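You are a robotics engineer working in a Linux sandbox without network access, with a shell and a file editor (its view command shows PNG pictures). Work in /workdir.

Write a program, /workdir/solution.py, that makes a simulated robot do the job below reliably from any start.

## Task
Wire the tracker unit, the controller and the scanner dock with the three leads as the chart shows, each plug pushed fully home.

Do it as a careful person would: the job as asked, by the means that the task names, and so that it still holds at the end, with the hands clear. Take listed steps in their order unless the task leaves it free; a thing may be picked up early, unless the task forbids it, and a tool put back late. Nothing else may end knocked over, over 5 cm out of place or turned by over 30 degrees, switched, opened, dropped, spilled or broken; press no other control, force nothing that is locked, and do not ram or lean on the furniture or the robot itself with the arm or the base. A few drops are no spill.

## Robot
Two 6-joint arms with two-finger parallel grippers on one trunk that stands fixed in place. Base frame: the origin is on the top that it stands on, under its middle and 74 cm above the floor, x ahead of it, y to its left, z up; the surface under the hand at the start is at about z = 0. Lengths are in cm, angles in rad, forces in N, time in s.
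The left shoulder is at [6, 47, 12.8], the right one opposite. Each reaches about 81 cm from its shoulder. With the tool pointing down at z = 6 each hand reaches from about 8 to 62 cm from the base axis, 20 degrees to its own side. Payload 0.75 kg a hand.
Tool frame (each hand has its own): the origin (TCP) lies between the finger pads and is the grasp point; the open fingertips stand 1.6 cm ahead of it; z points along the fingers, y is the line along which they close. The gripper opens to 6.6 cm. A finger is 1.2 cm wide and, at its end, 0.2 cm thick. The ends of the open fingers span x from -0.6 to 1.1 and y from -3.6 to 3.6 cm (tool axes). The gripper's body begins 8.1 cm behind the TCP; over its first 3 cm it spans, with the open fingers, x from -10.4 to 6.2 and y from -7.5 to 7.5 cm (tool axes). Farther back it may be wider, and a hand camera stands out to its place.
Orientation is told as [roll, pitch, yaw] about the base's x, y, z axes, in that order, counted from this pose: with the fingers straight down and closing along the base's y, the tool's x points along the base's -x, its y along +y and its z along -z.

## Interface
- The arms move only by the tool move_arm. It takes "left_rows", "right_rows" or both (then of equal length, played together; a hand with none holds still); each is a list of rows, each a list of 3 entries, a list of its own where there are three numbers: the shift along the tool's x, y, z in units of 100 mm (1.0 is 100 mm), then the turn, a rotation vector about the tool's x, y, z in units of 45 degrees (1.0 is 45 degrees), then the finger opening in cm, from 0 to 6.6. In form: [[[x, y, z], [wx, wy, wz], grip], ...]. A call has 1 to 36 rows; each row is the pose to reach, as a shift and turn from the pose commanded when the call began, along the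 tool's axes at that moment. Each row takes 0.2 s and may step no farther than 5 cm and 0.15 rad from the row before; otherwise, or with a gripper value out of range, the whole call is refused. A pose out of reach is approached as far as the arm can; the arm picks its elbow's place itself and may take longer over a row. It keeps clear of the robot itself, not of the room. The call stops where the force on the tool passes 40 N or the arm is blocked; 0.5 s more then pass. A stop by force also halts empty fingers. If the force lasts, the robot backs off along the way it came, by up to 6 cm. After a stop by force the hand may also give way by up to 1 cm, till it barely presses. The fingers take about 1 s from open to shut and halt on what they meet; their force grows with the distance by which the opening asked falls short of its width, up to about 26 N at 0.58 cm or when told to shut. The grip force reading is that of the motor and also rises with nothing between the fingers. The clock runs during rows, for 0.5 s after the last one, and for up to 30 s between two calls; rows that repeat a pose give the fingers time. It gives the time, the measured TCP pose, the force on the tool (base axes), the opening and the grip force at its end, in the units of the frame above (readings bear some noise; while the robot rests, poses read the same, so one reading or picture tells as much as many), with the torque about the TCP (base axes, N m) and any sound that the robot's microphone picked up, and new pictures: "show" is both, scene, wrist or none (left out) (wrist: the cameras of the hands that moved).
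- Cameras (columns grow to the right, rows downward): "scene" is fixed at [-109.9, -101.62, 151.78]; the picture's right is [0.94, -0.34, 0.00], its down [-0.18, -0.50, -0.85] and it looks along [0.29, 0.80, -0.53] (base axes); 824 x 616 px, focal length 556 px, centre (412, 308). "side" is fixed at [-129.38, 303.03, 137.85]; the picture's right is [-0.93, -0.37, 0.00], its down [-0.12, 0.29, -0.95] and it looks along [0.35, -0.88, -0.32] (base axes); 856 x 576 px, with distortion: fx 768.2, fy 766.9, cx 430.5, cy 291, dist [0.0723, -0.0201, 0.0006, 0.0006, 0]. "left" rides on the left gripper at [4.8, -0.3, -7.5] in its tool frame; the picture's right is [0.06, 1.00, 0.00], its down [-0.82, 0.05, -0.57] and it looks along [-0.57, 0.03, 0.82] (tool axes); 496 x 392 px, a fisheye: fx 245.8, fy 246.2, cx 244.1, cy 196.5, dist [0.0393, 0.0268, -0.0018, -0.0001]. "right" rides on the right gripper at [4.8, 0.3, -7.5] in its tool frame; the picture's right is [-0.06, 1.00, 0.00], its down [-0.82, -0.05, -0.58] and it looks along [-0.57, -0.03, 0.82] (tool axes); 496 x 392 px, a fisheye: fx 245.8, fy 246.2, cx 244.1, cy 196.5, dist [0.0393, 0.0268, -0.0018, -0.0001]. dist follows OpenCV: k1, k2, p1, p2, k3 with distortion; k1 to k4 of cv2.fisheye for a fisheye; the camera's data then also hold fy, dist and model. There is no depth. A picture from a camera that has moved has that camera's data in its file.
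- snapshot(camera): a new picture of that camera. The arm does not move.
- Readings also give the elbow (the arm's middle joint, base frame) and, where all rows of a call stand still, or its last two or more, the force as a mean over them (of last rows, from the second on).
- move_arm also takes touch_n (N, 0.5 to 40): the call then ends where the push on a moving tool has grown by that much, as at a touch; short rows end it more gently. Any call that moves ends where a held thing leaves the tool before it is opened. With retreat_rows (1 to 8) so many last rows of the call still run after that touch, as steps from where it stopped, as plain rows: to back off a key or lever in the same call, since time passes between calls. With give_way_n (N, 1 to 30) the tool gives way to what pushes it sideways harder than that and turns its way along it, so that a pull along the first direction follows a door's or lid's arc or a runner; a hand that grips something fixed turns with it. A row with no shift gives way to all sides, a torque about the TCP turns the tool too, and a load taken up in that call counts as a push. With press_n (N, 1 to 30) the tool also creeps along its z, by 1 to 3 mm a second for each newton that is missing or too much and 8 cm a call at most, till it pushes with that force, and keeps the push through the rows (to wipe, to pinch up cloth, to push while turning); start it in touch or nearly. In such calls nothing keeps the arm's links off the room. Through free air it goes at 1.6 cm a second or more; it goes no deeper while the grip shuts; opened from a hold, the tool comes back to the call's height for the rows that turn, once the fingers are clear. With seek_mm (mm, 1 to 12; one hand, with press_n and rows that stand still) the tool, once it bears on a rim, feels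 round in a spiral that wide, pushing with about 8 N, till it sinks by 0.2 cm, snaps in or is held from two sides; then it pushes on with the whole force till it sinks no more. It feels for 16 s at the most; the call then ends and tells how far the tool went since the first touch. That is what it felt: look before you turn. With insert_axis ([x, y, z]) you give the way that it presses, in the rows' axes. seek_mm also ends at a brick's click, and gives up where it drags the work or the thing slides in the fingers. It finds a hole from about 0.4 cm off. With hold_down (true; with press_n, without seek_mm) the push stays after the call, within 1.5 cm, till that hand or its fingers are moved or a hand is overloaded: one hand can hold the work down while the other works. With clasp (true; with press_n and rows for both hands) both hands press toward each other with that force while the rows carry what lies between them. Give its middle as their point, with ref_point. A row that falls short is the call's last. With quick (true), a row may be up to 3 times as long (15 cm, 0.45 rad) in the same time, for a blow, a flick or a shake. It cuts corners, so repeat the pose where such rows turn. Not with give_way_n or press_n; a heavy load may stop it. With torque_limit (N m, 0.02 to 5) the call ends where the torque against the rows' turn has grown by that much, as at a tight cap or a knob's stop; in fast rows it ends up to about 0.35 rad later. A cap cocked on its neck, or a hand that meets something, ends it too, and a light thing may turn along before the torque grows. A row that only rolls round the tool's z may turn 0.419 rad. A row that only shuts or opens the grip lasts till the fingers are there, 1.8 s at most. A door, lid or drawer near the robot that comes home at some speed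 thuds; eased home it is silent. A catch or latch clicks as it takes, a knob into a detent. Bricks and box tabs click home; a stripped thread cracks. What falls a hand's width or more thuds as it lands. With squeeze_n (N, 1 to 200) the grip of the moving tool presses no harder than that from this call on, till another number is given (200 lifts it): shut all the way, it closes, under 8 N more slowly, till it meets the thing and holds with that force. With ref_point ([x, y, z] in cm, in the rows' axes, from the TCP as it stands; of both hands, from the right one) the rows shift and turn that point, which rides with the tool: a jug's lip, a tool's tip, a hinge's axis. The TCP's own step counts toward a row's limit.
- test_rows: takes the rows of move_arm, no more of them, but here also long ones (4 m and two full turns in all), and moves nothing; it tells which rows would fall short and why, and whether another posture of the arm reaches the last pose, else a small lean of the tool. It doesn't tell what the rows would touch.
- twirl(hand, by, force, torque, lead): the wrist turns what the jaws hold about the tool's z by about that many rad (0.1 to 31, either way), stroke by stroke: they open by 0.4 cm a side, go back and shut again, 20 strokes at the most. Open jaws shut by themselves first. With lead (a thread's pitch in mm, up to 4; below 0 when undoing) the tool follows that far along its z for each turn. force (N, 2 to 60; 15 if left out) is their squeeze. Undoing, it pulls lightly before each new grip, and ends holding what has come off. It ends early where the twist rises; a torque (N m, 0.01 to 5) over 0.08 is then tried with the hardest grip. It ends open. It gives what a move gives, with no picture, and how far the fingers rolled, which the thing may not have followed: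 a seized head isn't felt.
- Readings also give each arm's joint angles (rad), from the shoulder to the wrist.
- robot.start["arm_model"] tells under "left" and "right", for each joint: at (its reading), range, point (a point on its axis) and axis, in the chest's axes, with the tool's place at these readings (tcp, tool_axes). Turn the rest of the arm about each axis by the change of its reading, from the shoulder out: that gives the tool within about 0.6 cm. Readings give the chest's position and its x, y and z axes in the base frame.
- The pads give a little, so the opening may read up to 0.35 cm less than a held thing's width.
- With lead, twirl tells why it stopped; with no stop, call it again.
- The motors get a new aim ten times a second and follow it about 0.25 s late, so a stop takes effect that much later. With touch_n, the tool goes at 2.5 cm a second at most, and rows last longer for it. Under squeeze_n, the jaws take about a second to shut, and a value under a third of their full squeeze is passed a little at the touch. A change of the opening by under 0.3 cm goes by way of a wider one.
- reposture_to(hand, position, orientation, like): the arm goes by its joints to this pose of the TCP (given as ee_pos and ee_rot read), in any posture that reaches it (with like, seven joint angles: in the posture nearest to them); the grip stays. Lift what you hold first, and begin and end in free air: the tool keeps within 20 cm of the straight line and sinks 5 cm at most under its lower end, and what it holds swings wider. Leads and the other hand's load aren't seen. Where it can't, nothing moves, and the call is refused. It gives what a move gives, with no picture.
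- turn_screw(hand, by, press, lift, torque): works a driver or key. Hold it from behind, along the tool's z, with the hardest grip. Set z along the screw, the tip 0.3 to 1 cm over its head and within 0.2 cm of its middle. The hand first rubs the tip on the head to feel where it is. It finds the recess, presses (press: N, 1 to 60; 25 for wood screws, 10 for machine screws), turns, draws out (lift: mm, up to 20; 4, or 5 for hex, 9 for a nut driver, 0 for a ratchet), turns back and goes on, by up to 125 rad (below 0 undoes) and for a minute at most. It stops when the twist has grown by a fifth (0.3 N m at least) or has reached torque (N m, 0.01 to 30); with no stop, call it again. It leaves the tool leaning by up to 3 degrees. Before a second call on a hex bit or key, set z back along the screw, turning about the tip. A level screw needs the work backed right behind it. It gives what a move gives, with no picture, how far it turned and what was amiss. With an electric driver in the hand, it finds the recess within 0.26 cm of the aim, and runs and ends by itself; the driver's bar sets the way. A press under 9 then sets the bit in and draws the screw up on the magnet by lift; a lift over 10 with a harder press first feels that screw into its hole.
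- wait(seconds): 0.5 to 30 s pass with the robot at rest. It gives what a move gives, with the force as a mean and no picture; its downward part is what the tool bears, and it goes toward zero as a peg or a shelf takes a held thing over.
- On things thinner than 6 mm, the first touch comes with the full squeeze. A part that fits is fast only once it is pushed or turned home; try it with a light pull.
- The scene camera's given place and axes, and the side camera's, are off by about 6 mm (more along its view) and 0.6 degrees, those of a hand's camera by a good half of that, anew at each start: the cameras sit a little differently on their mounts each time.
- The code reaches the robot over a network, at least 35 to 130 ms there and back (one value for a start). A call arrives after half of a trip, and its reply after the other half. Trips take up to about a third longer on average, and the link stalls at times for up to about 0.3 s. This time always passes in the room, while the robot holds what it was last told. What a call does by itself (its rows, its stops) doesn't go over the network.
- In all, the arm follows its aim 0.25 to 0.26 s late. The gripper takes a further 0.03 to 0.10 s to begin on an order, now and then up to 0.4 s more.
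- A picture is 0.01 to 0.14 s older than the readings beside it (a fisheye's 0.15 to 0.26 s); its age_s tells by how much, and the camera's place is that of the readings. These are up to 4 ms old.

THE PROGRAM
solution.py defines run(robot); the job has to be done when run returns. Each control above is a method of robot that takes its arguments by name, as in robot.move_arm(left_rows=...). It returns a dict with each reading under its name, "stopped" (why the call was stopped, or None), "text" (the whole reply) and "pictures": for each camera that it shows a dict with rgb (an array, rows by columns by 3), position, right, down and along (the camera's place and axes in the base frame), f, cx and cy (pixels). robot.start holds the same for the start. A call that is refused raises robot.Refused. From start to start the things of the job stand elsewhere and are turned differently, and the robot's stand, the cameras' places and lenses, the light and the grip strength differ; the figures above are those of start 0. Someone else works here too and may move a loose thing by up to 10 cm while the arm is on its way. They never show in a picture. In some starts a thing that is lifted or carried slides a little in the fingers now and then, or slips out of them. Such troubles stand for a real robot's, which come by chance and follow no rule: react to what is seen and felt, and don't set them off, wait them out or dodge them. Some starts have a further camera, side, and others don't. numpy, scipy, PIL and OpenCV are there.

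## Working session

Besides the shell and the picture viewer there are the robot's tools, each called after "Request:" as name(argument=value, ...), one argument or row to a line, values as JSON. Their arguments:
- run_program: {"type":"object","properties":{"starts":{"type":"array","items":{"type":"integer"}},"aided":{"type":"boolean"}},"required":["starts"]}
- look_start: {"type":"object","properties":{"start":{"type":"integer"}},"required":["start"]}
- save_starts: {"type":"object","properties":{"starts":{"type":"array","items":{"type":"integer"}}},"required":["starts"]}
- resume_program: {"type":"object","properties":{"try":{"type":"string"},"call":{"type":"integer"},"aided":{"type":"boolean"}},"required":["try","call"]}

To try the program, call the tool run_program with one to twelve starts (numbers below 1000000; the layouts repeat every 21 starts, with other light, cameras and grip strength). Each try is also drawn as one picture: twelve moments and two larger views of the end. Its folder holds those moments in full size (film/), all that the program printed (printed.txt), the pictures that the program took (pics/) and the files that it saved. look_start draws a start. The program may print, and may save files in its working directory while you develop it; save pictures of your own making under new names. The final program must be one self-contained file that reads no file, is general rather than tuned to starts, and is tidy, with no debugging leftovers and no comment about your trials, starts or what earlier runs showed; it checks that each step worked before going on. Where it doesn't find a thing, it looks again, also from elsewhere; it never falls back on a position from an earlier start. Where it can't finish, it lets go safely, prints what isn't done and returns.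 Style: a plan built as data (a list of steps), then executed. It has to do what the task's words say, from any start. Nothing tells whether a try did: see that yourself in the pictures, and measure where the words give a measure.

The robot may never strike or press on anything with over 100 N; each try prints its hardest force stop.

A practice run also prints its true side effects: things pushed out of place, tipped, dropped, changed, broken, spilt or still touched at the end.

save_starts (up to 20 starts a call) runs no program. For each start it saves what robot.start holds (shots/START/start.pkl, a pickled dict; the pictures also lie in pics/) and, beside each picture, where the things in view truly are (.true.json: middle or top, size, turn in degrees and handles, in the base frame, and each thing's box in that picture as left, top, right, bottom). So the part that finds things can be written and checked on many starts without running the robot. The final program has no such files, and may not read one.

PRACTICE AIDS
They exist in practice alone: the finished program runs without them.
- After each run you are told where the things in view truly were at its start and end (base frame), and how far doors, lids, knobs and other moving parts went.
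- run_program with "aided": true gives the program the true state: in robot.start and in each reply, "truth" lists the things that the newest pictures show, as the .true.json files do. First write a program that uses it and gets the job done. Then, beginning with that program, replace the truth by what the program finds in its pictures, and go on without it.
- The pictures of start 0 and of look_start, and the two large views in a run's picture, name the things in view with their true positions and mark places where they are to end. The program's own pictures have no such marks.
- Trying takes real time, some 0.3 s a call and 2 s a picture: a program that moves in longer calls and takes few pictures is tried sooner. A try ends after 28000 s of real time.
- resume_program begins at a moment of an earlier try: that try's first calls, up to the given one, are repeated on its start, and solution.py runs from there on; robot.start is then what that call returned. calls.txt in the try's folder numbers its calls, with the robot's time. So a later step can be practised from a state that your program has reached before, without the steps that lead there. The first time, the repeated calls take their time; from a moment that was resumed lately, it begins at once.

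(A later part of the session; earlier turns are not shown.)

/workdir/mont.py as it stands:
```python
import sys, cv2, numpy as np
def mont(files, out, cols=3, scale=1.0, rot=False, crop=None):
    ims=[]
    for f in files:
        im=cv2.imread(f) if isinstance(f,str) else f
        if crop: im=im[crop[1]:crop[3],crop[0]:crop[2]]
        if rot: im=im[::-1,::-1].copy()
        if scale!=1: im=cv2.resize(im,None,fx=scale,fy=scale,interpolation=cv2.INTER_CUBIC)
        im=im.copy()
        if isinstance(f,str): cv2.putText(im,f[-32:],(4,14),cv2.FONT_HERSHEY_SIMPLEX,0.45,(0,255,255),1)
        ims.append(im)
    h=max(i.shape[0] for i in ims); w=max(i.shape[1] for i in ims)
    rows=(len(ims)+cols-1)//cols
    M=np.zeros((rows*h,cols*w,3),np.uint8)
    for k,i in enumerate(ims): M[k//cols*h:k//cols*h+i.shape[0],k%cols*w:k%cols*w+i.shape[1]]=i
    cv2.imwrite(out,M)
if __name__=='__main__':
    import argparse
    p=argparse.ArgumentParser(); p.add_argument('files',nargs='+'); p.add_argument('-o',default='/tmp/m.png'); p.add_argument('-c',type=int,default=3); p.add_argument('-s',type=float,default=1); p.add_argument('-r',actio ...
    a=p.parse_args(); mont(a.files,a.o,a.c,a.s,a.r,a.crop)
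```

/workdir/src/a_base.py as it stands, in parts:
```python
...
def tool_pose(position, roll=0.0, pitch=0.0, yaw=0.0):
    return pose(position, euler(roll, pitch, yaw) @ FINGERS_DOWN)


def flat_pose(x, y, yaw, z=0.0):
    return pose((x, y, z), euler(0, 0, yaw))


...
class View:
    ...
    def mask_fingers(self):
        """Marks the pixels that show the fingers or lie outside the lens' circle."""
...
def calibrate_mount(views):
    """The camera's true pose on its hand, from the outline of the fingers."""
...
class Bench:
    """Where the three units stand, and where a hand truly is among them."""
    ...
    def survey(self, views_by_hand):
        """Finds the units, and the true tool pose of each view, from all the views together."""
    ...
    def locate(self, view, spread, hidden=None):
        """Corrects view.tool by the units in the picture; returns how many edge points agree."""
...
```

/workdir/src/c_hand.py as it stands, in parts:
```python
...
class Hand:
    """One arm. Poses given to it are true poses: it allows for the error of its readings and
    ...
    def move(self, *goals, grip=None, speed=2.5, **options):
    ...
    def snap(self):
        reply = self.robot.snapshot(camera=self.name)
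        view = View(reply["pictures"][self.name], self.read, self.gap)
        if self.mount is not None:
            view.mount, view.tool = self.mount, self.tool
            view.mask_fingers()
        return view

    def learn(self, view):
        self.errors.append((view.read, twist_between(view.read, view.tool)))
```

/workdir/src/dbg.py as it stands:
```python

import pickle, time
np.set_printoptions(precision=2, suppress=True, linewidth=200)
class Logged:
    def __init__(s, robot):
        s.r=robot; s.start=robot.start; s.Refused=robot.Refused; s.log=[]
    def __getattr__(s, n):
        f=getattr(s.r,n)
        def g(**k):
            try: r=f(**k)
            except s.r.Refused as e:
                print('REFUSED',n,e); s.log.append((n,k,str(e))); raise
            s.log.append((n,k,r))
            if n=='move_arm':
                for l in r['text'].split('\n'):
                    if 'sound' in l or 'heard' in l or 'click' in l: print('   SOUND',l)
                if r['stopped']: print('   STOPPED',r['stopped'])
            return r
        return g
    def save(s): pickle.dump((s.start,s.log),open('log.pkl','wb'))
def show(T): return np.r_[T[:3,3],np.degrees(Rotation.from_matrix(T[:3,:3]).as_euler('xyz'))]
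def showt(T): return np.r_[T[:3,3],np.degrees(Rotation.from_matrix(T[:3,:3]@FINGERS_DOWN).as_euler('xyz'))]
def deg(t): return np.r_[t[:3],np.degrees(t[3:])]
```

```bash
cd /workdir && P=runs/008_start5/pics; python3 mont.py -r -c 3 -s 1.3 -o /tmp/a.png $P/027_left.png $P/031_left.png $P/034_left.png $P/038_left.png $P/043_left.png $P/048_left.png; python3 mont.py -r -c 3 -s 1.3 -o /tmp/b.png $P/050_left.png $P/052_left.png $P/055_left.png $P/057_left.png $P/059_left.png $P/062_left.png; cat runs/008_start5/printed.txt | head -120
```

```text
[  4.95  -0.32  -7.34 -35.27   0.02  86.26]
[  4.78   0.08  -7.03 -35.    -0.17  93.72]
survey 2.41550612449646
tracker unit [28.   36.79  0.    0.    0.    0.68]
controller [28.39  5.52  0.    0.    0.    0.77]
scanner dock [ 28.82 -25.72   0.     0.     0.     0.82]
[ 0.    0.06  0.37 -0.44 -2.5   1.51]
[-0.04 -0.31  0.2  -1.15 -2.48  0.88]
[-0.08 -0.24  0.13 -1.29 -2.53  1.26]
[ 0.06  0.25 -0.36  1.92  2.03 -2.58]
[ 0.08  0.13 -0.36  1.52  1.98 -3.05]
[-0.02  0.1  -0.34  1.5   2.19 -2.78]
===== ('left', 'blue plug', (23, 35), 'DATA', 1.3)
look 21 50 [ 22.7   35.56   2.87   1.87 -15.32 -20.2 ] [-0.27  0.24 -0.27  0.82 -2.21  0.19] 3.97 [0.5 0.5 1. ]
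goal [ 23.27  35.28   1.8   -0.   -17.19 -18.  ]
look 25 52 [ 23.27  35.11   1.98  -0.09 -17.77 -18.19] [-0.29  0.14 -0.29  0.82 -2.33  0.14] 3.97 [-1.  1. -3.]
look 27 63 [ 23.36  35.02   2.08  -0.24 -17.85 -18.03] [-0.29  0.17 -0.3   0.78 -2.39  0.12] 1.71 [ 0.2  0.6 -0.8]
look 29 53 [ 23.25  35.28   2.9   -0.05 -16.77 -17.49] [-0.3   0.22 -0.26  0.91 -2.13  0.24] 1.71 [-1.1 -0.2 -3.7]
look 31 84 [ 23.29  35.38   5.83  -0.01 -16.44 -18.01] [-0.24  0.32 -0.17  1.14 -1.46  0.59] 1.71 [-0.5 -1.1 -2.7]
goal [ 23.05  32.98   5.8   -0.   -17.19   0.68]
look 35 80 [ 23.11  32.89   5.7   -0.09 -17.21   0.5 ] [-0.16  0.12 -0.08  0.53 -2.02  0.47] 1.71 [0.8 0.2 0.3]
goal [ 24.45  33.     5.8   -0.   -17.19   0.68]
look 39 64 [ 24.57  33.04   5.95  -0.41 -17.32   0.69] [-0.19  0.15 -0.09  0.67 -1.85  0.36] 1.71 [ 2.5 -3.2 -0.3]
cmd [ 25.05  33.     5.8   -0.   -17.19   0.68] [-2.8   7.06 -7.83  0.57  5.04 -0.82]
look 41 59 [ 24.92  33.4    5.84  -0.25 -17.17   0.54] [-0.21  0.21 -0.07  0.66 -1.64  0.33] 1.71 [-2.7  0.2  0.4]
cmd [ 25.61  33.01   5.8   -0.   -17.19   0.68] [ -5.65   5.84 -10.22   0.4    2.77  -2.2 ]
look 43 58 [ 25.34  33.44   5.73  -0.23 -17.18   0.39] [-0.21  0.2  -0.08  0.45 -1.88  0.23] 1.71 [-2.9  1.6 -1.1]
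cmd [ 26.17  33.02   5.8   -0.   -17.19   0.68] [-11.16   8.48 -15.64  -3.41   1.35  -5.21]
look 45 56 [ 25.66  33.45   5.6    0.08 -16.67   0.4 ] [-0.18  0.2  -0.11  0.74 -1.65  0.32] 1.71 [-6.5  1.9  0.1]
cmd [ 26.73  33.02   5.8   -0.   -17.19   0.68] [-22.77   6.35 -19.05 -16.87  -7.8   -9.49]
look 47 63 [ 25.66  33.4    5.42  -0.02 -15.76   0.41] [-0.22  0.25 -0.09  0.55 -1.72  0.15] 1.71 [-13.2   1.9   2.1]
cmd [ 27.29  33.03   5.8   -0.   -17.19   0.68] [-34.18   2.2  -25.36 -26.35 -11.4   -6.47]
look 49 57 [ 25.72  33.32   5.13   0.53 -14.86   0.06] [-0.21  0.24 -0.09  0.79 -1.68  0.38] 1.71 [-20.    1.6   3.3]
cmd [ 27.85  33.04   5.8   -0.   -17.19   0.68] [-47.54   2.17 -31.15 -33.57 -18.89 -12.14]
look 51 58 [ 25.74  33.26   4.94   0.7  -14.18  -0.24] [-0.22  0.25 -0.1   0.72 -1.75  0.22] 1.71 [-25.6   3.2   5.2]
look 53 53 [ 25.72  33.25   5.     0.52 -14.48   0.48] [-0.24  0.23 -0.14  0.8  -1.76  0.27] 1.71 [-7.4 -3.1 -3.6]
look 55 79 [ 26.57  33.41   5.47   0.25 -16.38   0.3 ] [-0.21  0.17 -0.11  0.8  -1.37  0.41] 3.51 [ 0.3  0.5 -2.4]
look 57 146 [ 24.99  33.56  10.45   0.61 -16.42   0.61] [-0.09  0.28 -0.04  0.99 -1.69  0.88] 3.51 [ 0.2  0.  -3.4]
===== ('right', 'yellow plug', (21, -21), 'TRIGGER', 3.0)
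look 62 50 [ 19.89 -21.38   3.61   0.13 -19.03  -0.36] [ 0.15  0.11 -0.54  1.64  0.04 -3.17] 4.02 [0.6 0.8 2.6]
goal [ 19.81 -21.4    1.8    0.   -17.19   0.  ]
look 66 44 [ 19.9  -21.37   1.6   -0.2  -18.29   0.23] [ 0.25  0.15 -0.69  1.49 -1.05 -3.2 ] 4.02 [0.3 0.5 1.6]
look 68 46 [ 19.91 -21.22   1.37  -1.24 -18.9   -1.31] [ 0.3   0.37 -0.81  0.77 -1.81 -4.85] 1.43 [ 0.6 -0.4  3.1]
look 70 46 [ 19.68 -21.3    2.92   0.24 -17.03   0.05] [ 0.05  0.21 -0.67  1.31 -1.   -3.64] 1.43 [-0.7  0.3 -2.7]
look 72 57 [ 19.52 -21.43   5.89  -0.39 -15.9   -0.12] [-0.08  0.31 -0.47  1.04  0.24 -3.88] 1.43 [ 1.6  0.7 -2.3]
goal [ 22.18 -29.57   5.8    0.   -17.19   0.82]
look 76 43 [ 22.17 -29.43   6.28   0.43 -16.07   0.83] [ 0.06  0.37 -0.38  1.42  0.79 -3.61] 1.43 [-0.6  0.3 -2.4]
goal [ 23.58 -29.55   5.8    0.   -17.19   0.82]
look 80 35 [ 23.67 -29.77   5.7    0.12 -16.9    0.54] [ 0.12  0.31 -0.35  1.82  1.06 -3.57] 1.43 [-1.1 -1.9 -0.1]
cmd [ 24.18 -29.54   5.8    0.   -17.19   0.82] [-18.92  15.57 -17.67  -2.02   1.07 -17.1 ]
look 82 36 [ 23.82 -29.63   5.49  -0.64 -16.68   0.98] [ 0.15  0.35 -0.35  1.37  0.87 -3.8 ] 1.43 [-7.4 -1.8  0.7]
cmd [ 25.08 -29.52   5.8    0.   -17.19   0.82] [-38.5   13.73 -25.44 -22.37  -7.31 -16.13]
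look 84 39 [ 23.84 -29.56   5.19  -0.72 -15.34   1.37] [ 0.1   0.36 -0.32  1.57  0.97 -3.79] 1.43 [-17.1  -4.2   1.3]
cmd [ 25.98 -29.51   5.8    0.   -17.19   0.82] [-54.57   9.19 -36.36 -36.32 -12.99 -14.48]
look 86 37 [ 23.99 -29.6    4.76  -1.58 -14.03   1.81] [ 0.12  0.4  -0.32  1.29  1.07 -4.03] 1.43 [-23.1  -3.2   0.2]
cmd [ 26.88 -29.5    5.8    0.   -17.19   0.82] [-65.28  -1.76 -43.65 -51.67 -16.32  -9.35]
look 88 36 [ 24.23 -29.62   4.35  -1.92 -12.19   1.93] [ 0.11  0.4  -0.26  1.42  1.61 -4.31] 1.43 [-28.3  -3.9  -2.3]
cmd [ 27.78 -29.49   5.8    0.   -17.19   0.82] [-65.84  -8.57 -46.37 -55.74 -17.46  -5.85]
look 90 35 [ 24.92 -29.61   4.13  -2.19 -11.36   2.04] [ 0.11  0.43 -0.25  1.42  1.87 -4.33] 1.43 [-29.6  -3.2  -6.2]
cmd [ 28.68 -29.47   5.8    0.   -17.19   0.82] [-66.21  -5.73 -50.23 -57.84 -19.69  -2.31]
look 92 28 [ 25.74 -29.62   4.03  -2.07 -10.96   2.5 ] [ 0.2   0.42 -0.31  1.51  2.06 -3.96] 1.44 [-28.3  -3.9  -7.1]
look 94 29 [ 25.88 -29.55   4.17  -1.76 -11.27   1.19] [ 0.28  0.44 -0.33  1.41  2.11 -3.97] 1.43 [-16.7   3.5  -8.8]
look 96 71 [ 27.6  -29.61   5.29  -0.62 -15.73   1.28] [ 0.21  0.4  -0.31  1.52  1.38 -3.75] 3.53 [ 0.1  0.2 -3.3]
look 98 95 [ 26.02 -29.54  10.24   0.01 -15.28   1.82] [ 0.15  0.45 -0.3   1.71  1.79 -3.39] 3.53 [-0.5  0.  -2.7]
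===== ('right', 'green plug', (18, -3), 'SENSOR', 1.0)
look 105 52 [ 18.25  -3.21   3.79  -0.8  -18.   -20.14] [ 0.01  0.2  -0.49  0.84  0.44 -3.7 ] 4.01 [ 0.4 -0.6 -3.2]
goal [ 18.41  -3.07   1.8    0.   -17.19 -20.  ]
look 108 48 [ 18.52  -3.06   1.68   0.28 -17.85 -19.81] [ 0.1   0.24 -0.61  0.83 -0.42 -3.93] 4.01 [-1.5 -3.3  0. ]
look 110 37 [ 18.58  -3.04   1.63   0.16 -18.14 -19.98] [ 0.12  0.24 -0.68  0.79 -0.71 -3.97] 1.46 [-1.5 -2.4  4.2]
look 112 38 [ 18.28  -3.15   2.36   0.11 -17.8  -20.32] [ 0.01  0.24 -0.69  0.81 -0.85 -3.78] 1.45 [-1.2 -0.6 -3.8]
look 114 63 [ 18.12  -3.15   5.94  -0.6  -16.08 -18.98] [-0.19  0.21 -0.49  0.96  0.38 -3.33] 1.45 [-0.1  0.  -3.9]
goal [ 23.84  -5.04   5.8    0.   -17.19   0.77]
look 118 121 [ 23.81  -4.94   6.09   0.6  -15.12   0.89] [-0.05  0.28 -0.3   1.27  1.73 -3.19] 1.45 [-1.2 -2.3 -0.4]
goal [ 25.24  -5.02   5.8    0.   -17.19   0.77]
look 122 117 [ 25.24  -4.87   5.8    0.39 -17.29   0.6 ] [-0.08  0.24 -0.3   1.33  1.85 -3.24] 1.45 [-0.9 -3.2 -0.3]
cmd [ 25.84  -5.01   5.8    0.   -17.19   0.77] [ -7.54   9.18 -11.11   6.21  -2.21 -11.59]
look 124 111 [ 25.76  -4.84   5.81   0.21 -17.17   0.66] [-0.06  0.25 -0.3   1.37  1.85 -3.28] 1.45 [-1.5 -3.5 -0.3]
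cmd [ 26.34  -5.     5.8    0.   -17.19   0.77] [-15.41   9.14 -11.45   3.1   -3.32 -12.78]
look 126 109 [ 25.89  -4.7    5.79   0.2  -16.94   0.94] [-0.04  0.25 -0.29  1.35  1.92 -3.29] 1.45 [-3.4 -5.3  0. ]
cmd [ 26.84  -5.     5.8    0.   -17.19   0.77] [-24.3    9.94 -11.27  -2.1   -7.82 -11.55]
look 128 111 [ 25.9   -4.56   5.8    0.1  -16.62   1.39] [-0.06  0.27 -0.29  1.35  1.97 -3.25] 1.45 [-5.8 -4.8  0.5]
cmd [ 27.34  -4.99   5.8    0.   -17.19   0.77] [-34.39   9.02 -11.28  -7.1   -9.67 -11.21]
look 130 107 [ 25.91  -4.39   5.73   0.02 -16.36   1.88] [-0.03  0.26 -0.29  1.31  1.95 -3.23] 1.45 [-8.  -6.   0.8]
cmd [ 27.84  -4.98   5.8    0.   -17.19   0.77] [-43.11   9.18 -13.31 -11.    -9.65 -12.34]
look 132 99 [ 25.92  -4.26   5.65   0.01 -16.16   2.19] [-0.06  0.26 -0.3   1.31  1.92 -3.27] 1.45 [-9.3 -7.9  0.7]
cmd [ 28.34  -4.98   5.8    0.   -17.19   0.77] [-51.63   7.64 -12.26 -17.92 -13.3  -10.39]
look 134 93 [ 25.93  -4.09   5.56  -0.07 -15.89   2.64] [-0.06  0.28 -0.31  1.33  1.81 -3.22] 1.45 [-11.8  -7.1   1.4]
look 136 94 [ 25.93  -4.06   5.56   0.16 -15.79   1.98] [-0.05  0.28 -0.3   1.29  1.9  -3.33] 1.45 [-5.6  1.3  0. ]
look 138 100 [ 27.55  -4.67   5.64   0.06 -16.53   0.57] [-0.06  0.27 -0.31  1.29  1.92 -3.3 ] 3.51 [ 0.3  2.9 -0.2]
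look 140 201 [ 25.93  -4.77  10.31  -0.82 -15.91   1.12] [-0.06  0.28 -0.3   1.3   2.15 -3.04] 3.56 [-0.6  0.1 -2.2]
```

View /tmp/a.png

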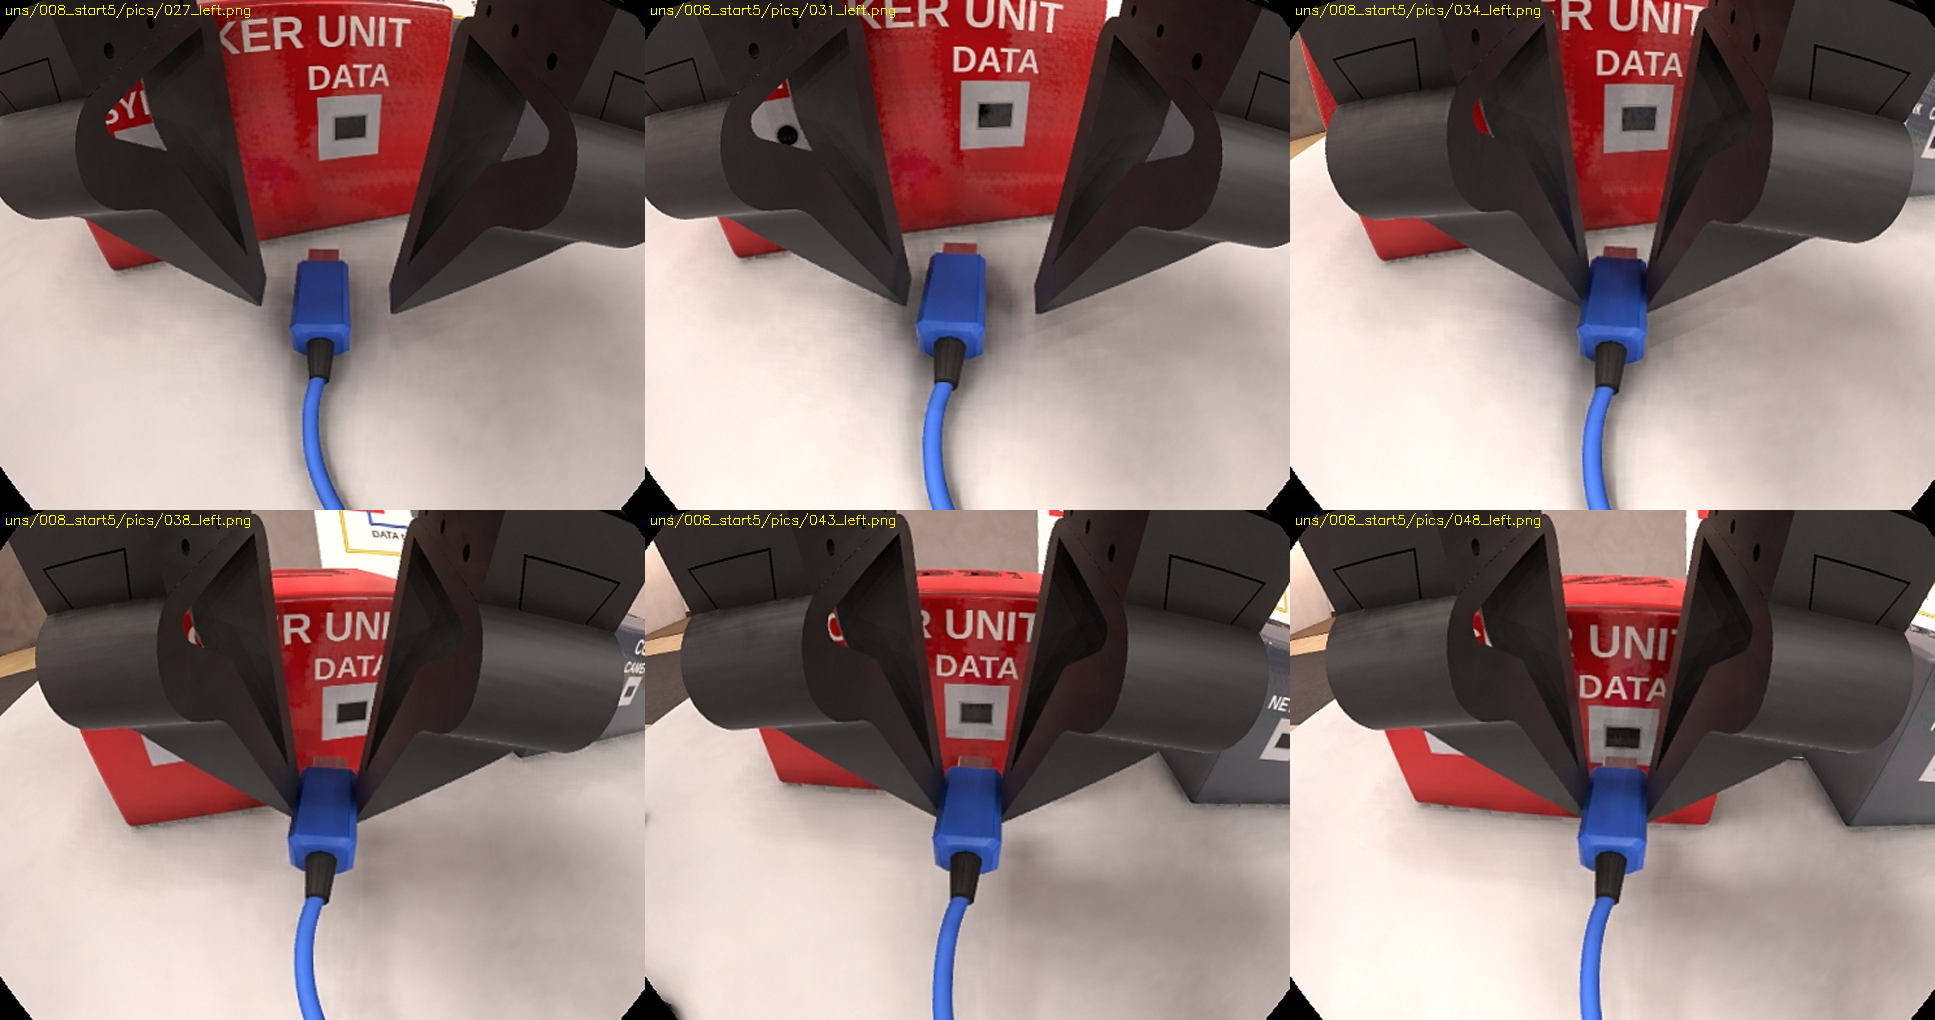

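View /tmp/b.png

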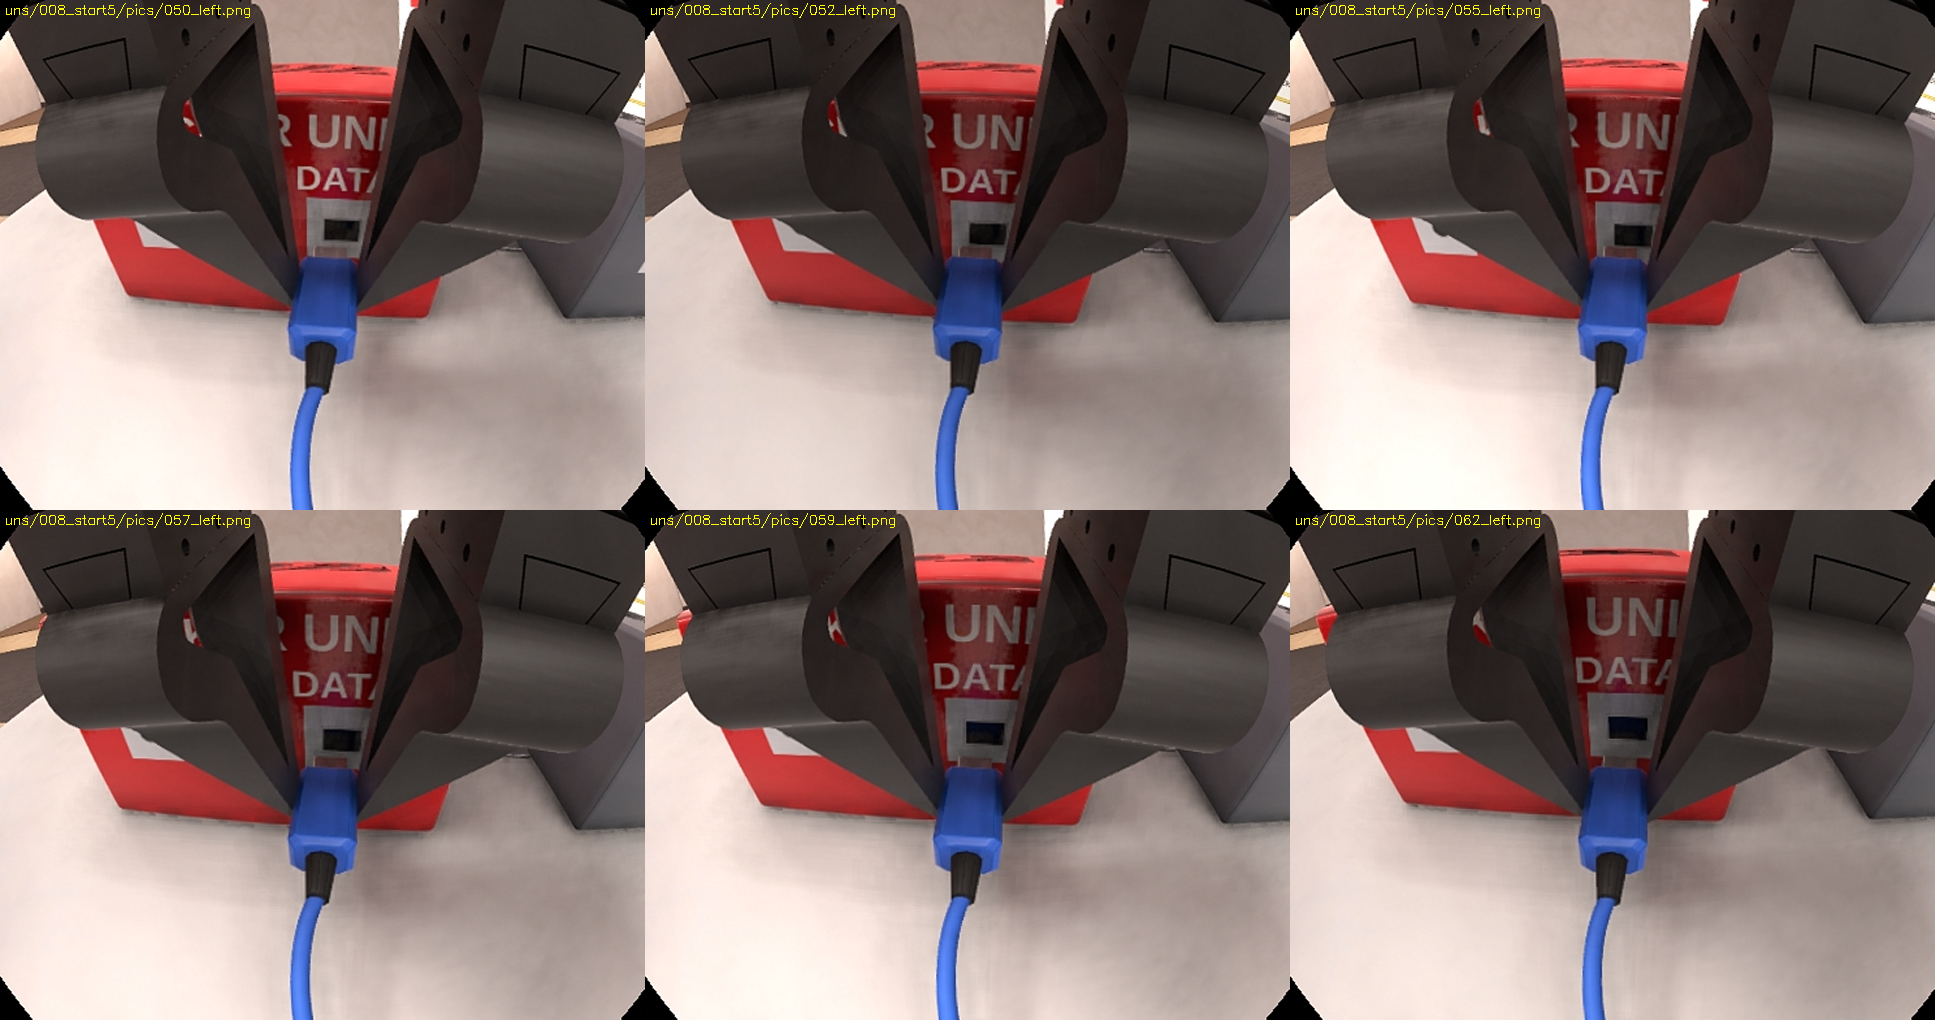

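```bash
cd /workdir && P=runs/008_start5/pics; python3 mont.py -r -c 4 -s 3.2 --crop 175 130 325 330 -o /tmp/a.png $P/031_left.png $P/048_left.png $P/057_left.png $P/066_left.png $P/080_right.png $P/087_right.png $P/096_right.png $P/098_right.png; python3 mont.py -r -c 4 -s 3.2 --crop 175 130 325 330 -o /tmp/b.png $P/075_right.png $P/105_right.png $P/125_right.png $P/129_right.png $P/131_right.png $P/140_right.png $P/144_right.png $P/149_right.png; cat mont.py
```

```text
import sys, cv2, numpy as np
def mont(files, out, cols=3, scale=1.0, rot=False, crop=None):
    ims=[]
    for f in files:
        im=cv2.imread(f) if isinstance(f,str) else f
        if crop: im=im[crop[1]:crop[3],crop[0]:crop[2]]
        if rot: im=im[::-1,::-1].copy()
        if scale!=1: im=cv2.resize(im,None,fx=scale,fy=scale,interpolation=cv2.INTER_CUBIC)
        im=im.copy()
        if isinstance(f,str): cv2.putText(im,f[-32:],(4,14),cv2.FONT_HERSHEY_SIMPLEX,0.45,(0,255,255),1)
        ims.append(im)
    h=max(i.shape[0] for i in ims); w=max(i.shape[1] for i in ims)
    rows=(len(ims)+cols-1)//cols
    M=np.zeros((rows*h,cols*w,3),np.uint8)
    for k,i in enumerate(ims): M[k//cols*h:k//cols*h+i.shape[0],k%cols*w:k%cols*w+i.shape[1]]=i
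    cv2.imwrite(out,M)
if __name__=='__main__':
    import argparse
    p=argparse.ArgumentParser(); p.add_argument('files',nargs='+'); p.add_argument('-o',default='/tmp/m.png'); p.add_argument('-c',type=int,default=3); p.add_argument('-s',type=float,default=1); p.add_argument('-r',action='store_true'); p.add_argument('--crop',type=int,nargs=4)
    a=p.parse_args(); mont(a.files,a.o,a.c,a.s,a.r,a.crop)
```

View /tmp/a.png

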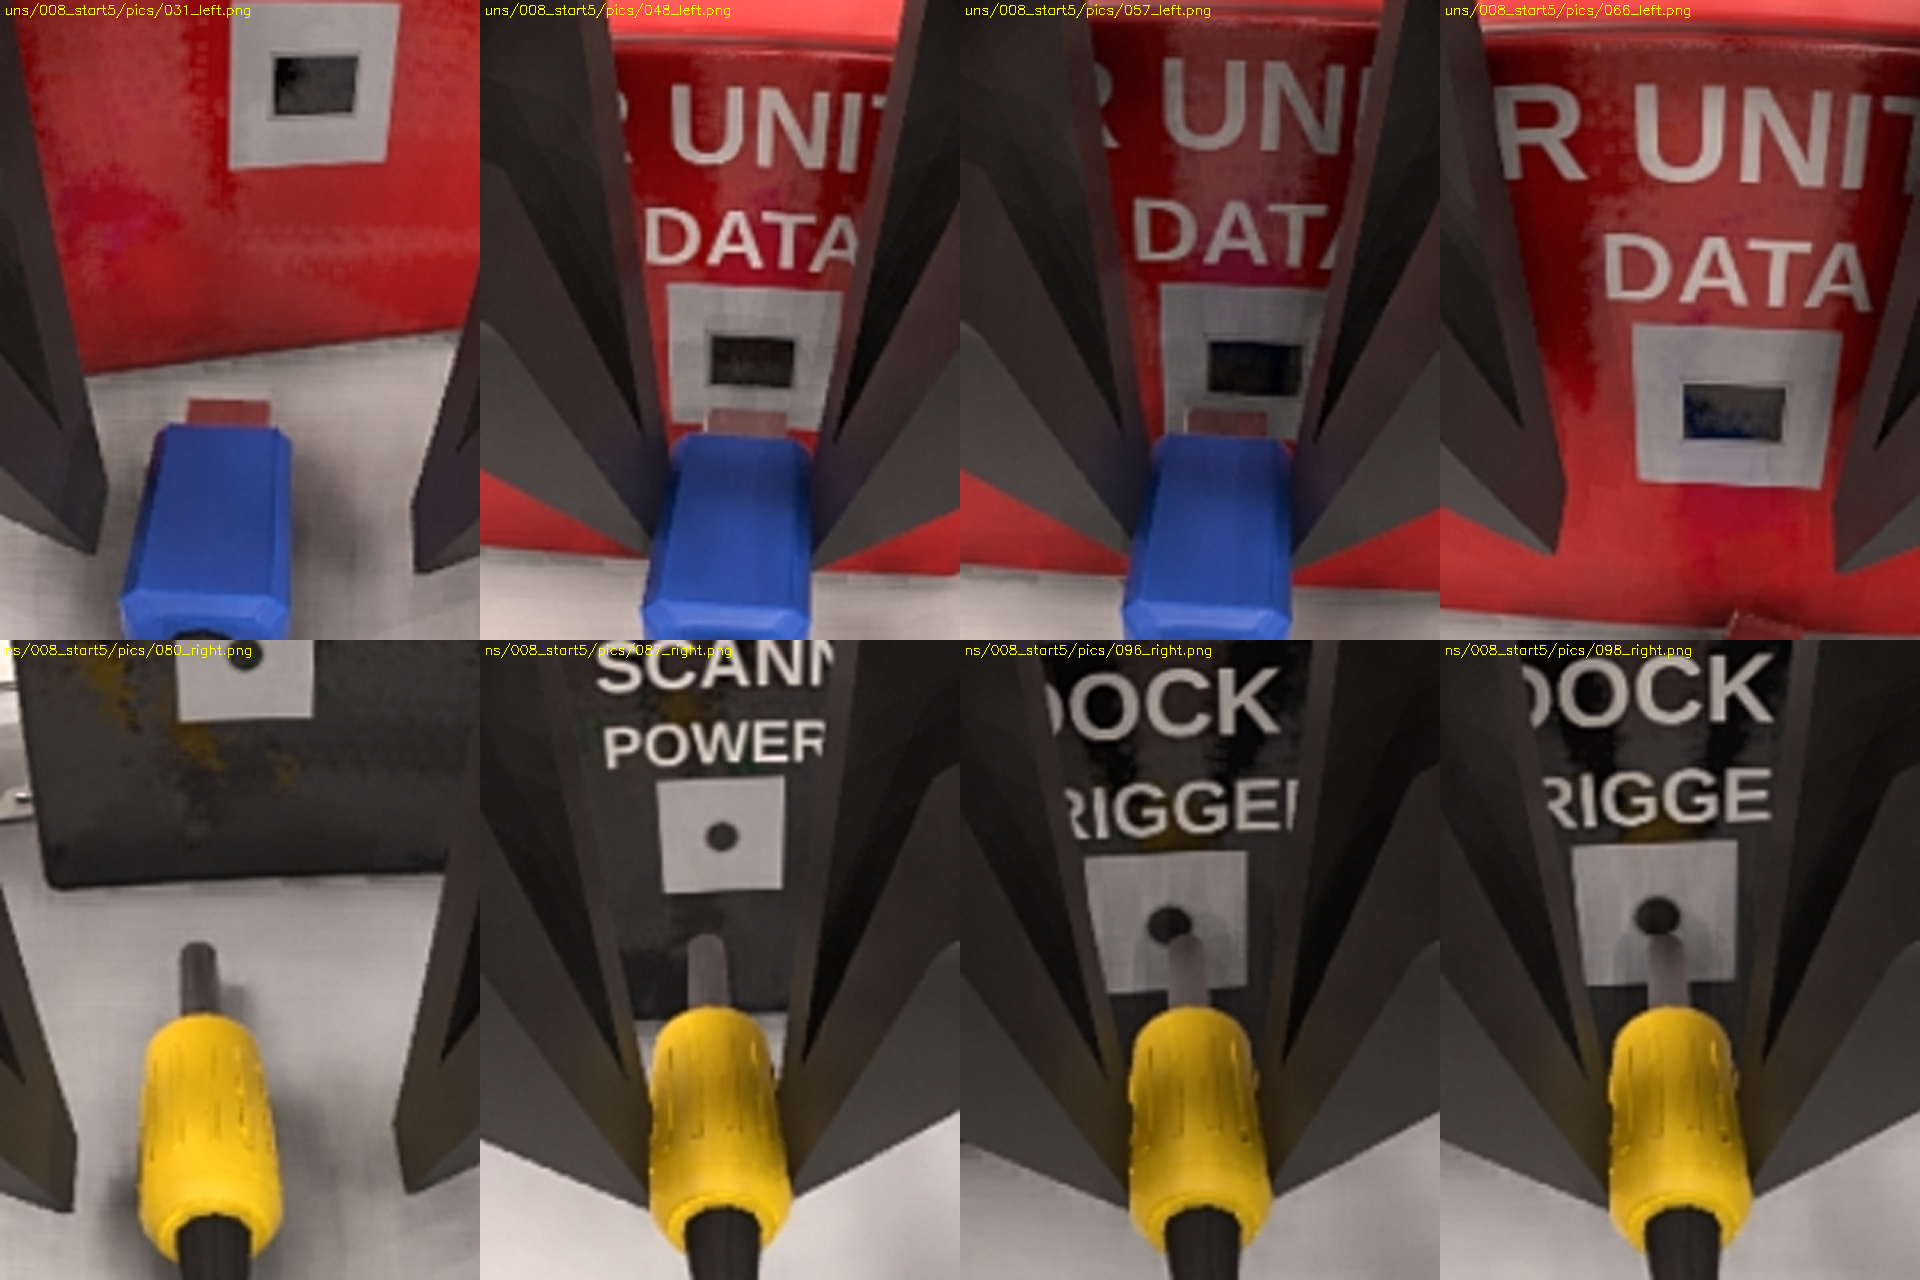

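View /tmp/b.png

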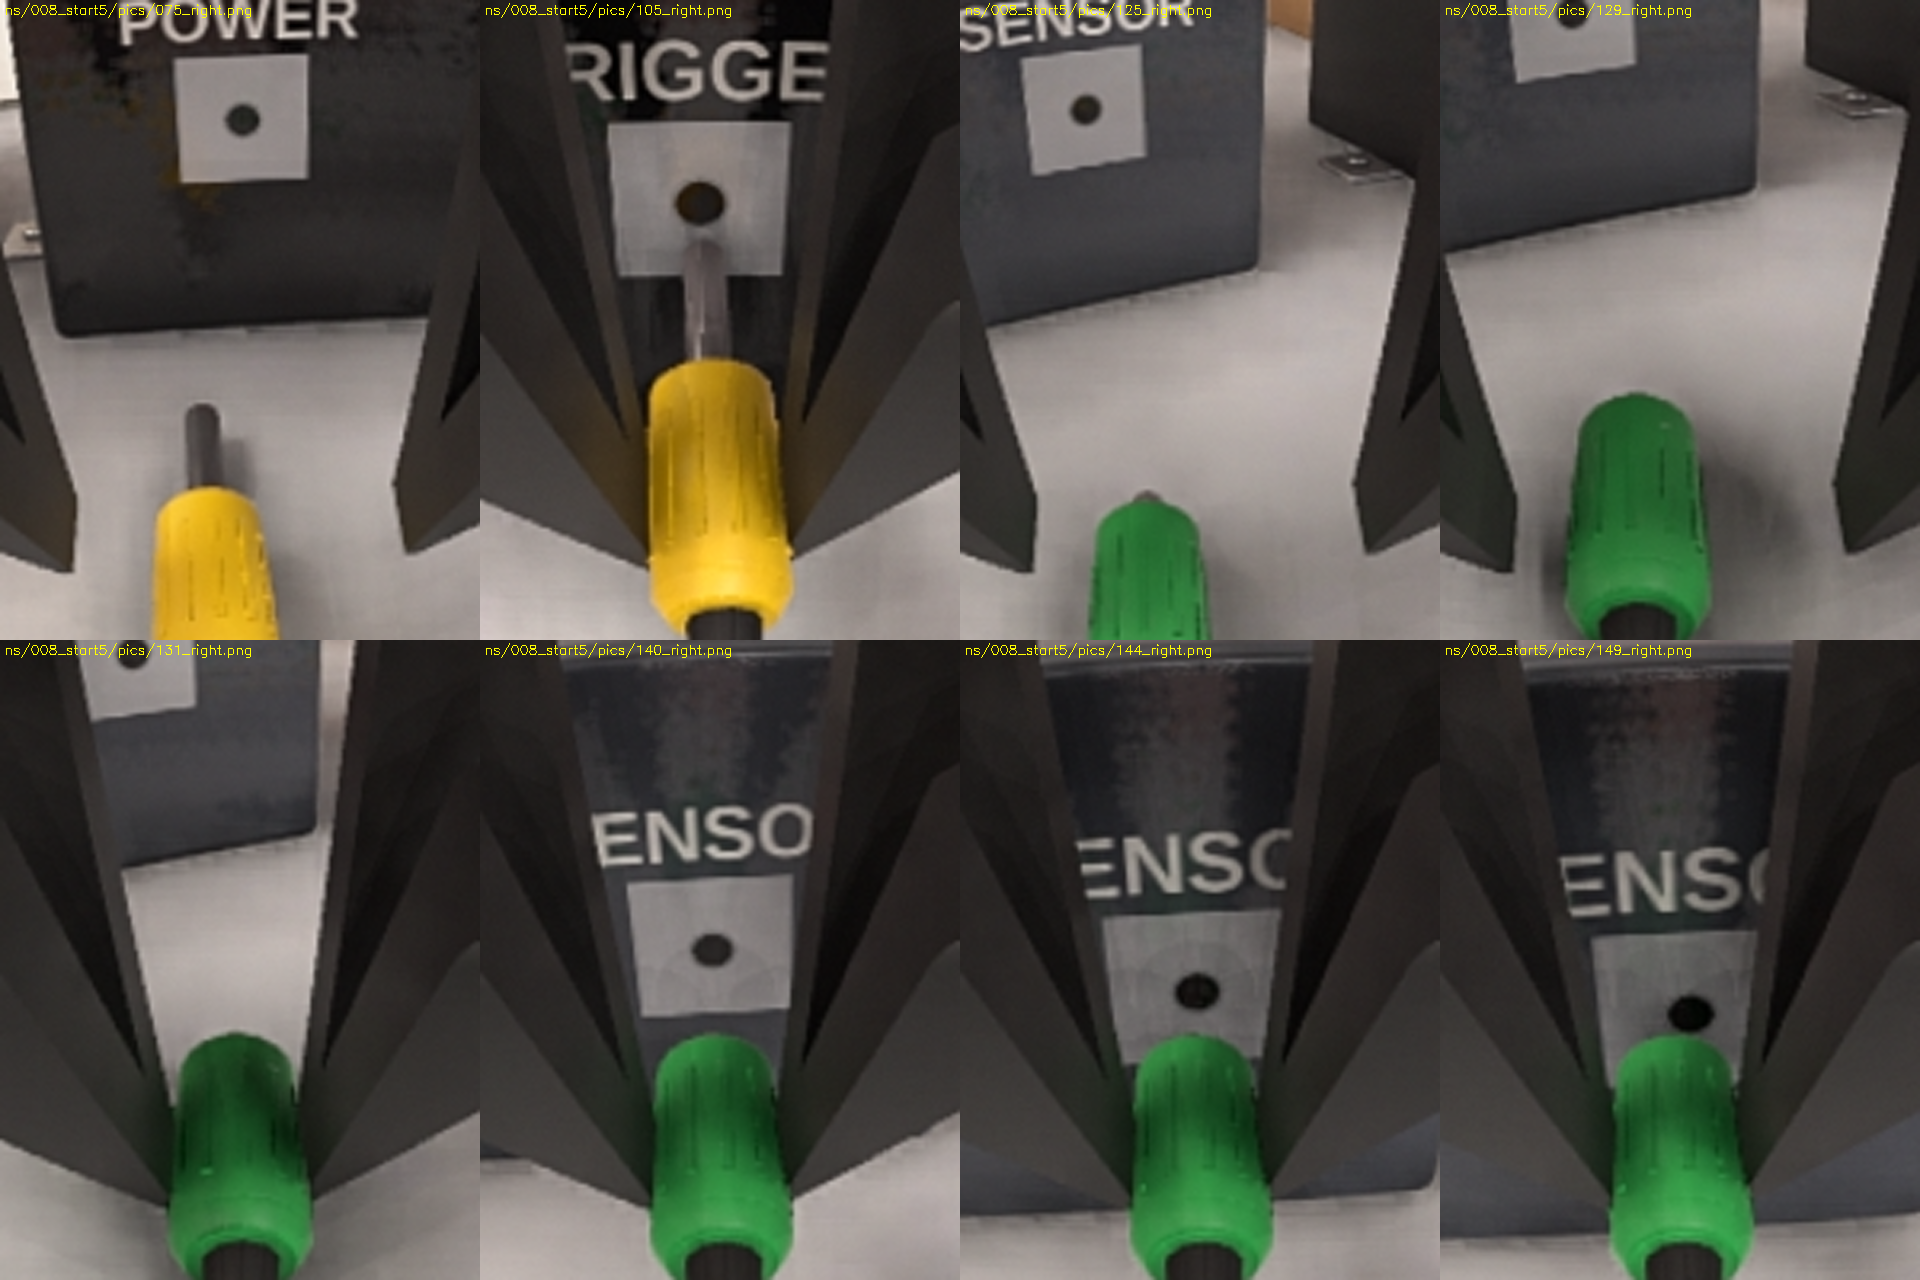

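```bash
cd /workdir && cat > src/exp3.py <<'EOF'
def exp(robot):
    bench=Bench(); H={n:Hand(robot,n,bench) for n in ('left','right')}
    H['right'].move(tool_pose((22,-35,25)))
    G=[]
    for h in H.values():
        vs=[]
        for y in (36,20,4):
            h.move(tool_pose((20,y*h.side,16),0,-0.5)); vs.append(h.snap())
        h.move(tool_pose((22,35*h.side,25)))
        h.mount=calibrate_mount(vs); print(show(h.mount))
        for v in vs: v.mount=h.mount; v.mask_fingers()
        G.append(vs)
    bench.survey(G)
    for h,vs in zip(H.values(),G):
        for v in vs: h.learn(v)
    out=[]
    def look(h,tag):
        v=h.snap(); n=bench.locate(v,np.array([.3]*3+[.015]*3))
        if n: h.learn(v)
        print('look',len(robot.log),n,showt(v.tool),deg(h.errors[-1][1]),h.gap,h.force); out.append((tag,n,v.tool,v.mount,len(robot.log))); return v
    def one(hn,name,near):
        h=H[hn]; tr=robot.start['truth']
        t=min([t for t in tr if t['name']==name],key=lambda t:np.hypot(*(np.array(t['centre'][:2])-near)))
        print(t)
        P=flat_pose(*t['centre'][:2],np.radians(t['yaw']+90),0.8)
        h.move(P@tool_pose((0,0,14),0,-0.3),grip=6.6)
        for yaw,pitch in ((0,-0.5),(0,0),(0,0.3),(0.8,-0.2),(1.57,-0.2),(1.57,0.2),(0.8,0.2),(-0.8,0.2),(-0.8,-0.2),(-1.57,-0.2),(-1.57,0.2)):
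            try:
                h.move(P@tool_pose((0,0,3.6),0,pitch,yaw)); look(h,name)
            except Trouble as e: print(e)
        h.move(P@tool_pose((0,0,14),0,-0.3))
    one('left','blue plug',(23,35)); one('right','yellow plug',(21,-21)); one('right','green plug',(18,-3))
    pickle.dump((bench.units,out),open('out.pkl','wb'))
EOF
cat src/a_base.py src/c_hand.py src/dbg.py src/exp3.py > solution.py
```

```text
(no output)
```

Request:
run_program(
  starts=[5],
  aided=true,
)

```text
start 5: the program crashed; ended at 0 s after 0 calls; force stops 0; side effects: none; picture: runs/009_start5/film.png
truly, at the start (base frame, cm): blue lead middle [11.8, 26.3, 0.3]; blue plug middle [23.5, 35.2, 0.8], turned -108.0 degrees; blue plug middle [16.3, 12.3, 0.8], turned -108.0 degrees; green lead middle [6.7, -11.0, 0.3]; green plug middle [18.5, -3.1, 0.8], turned -110.0 degrees; green plug middle [10.5, -24.7, 0.8], turned -111.0 degrees; yellow lead middle [5.4, 15.7, 0.3]; yellow plug middle [21.0, 52.7, 0.8], turned -90.0 degrees; yellow plug middle [20.9, -21.4, 0.8], turned -90.0 degrees; wiring chart middle [61.2, 5.8, 13.3], turned -89.0 degrees
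truly, at the end (base frame, cm): blue lead middle [11.8, 26.3, 0.3]; blue plug middle [23.5, 35.2, 0.8], turned -108.0 degrees; blue plug middle [16.3, 12.3, 0.8], turned -108.0 degrees; green lead middle [6.7, -11.0, 0.3]; green plug middle [18.5, -3.1, 0.8], turned -110.0 degrees; green plug middle [10.5, -24.7, 0.8], turned -111.0 degrees; yellow lead middle [5.4, 15.7, 0.3]; yellow plug middle [21.0, 52.7, 0.8], turned -90.0 degrees; yellow plug middle [20.9, -21.4, 0.8], turned -90.0 degrees; wiring chart middle [61.2, 5.8, 13.3], turned -89.0 degrees
Traceback (most recent call last):
KeyError: 'run'
```

```bash
cd /workdir && cat >> src/dbg.py <<'EOF'
def run(robot):
    robot=Logged(robot)
    try: exp(robot)
    finally: robot.save()
EOF
cat src/a_base.py src/c_hand.py src/dbg.py src/exp3.py > solution.py
```

```text
(no output)
```

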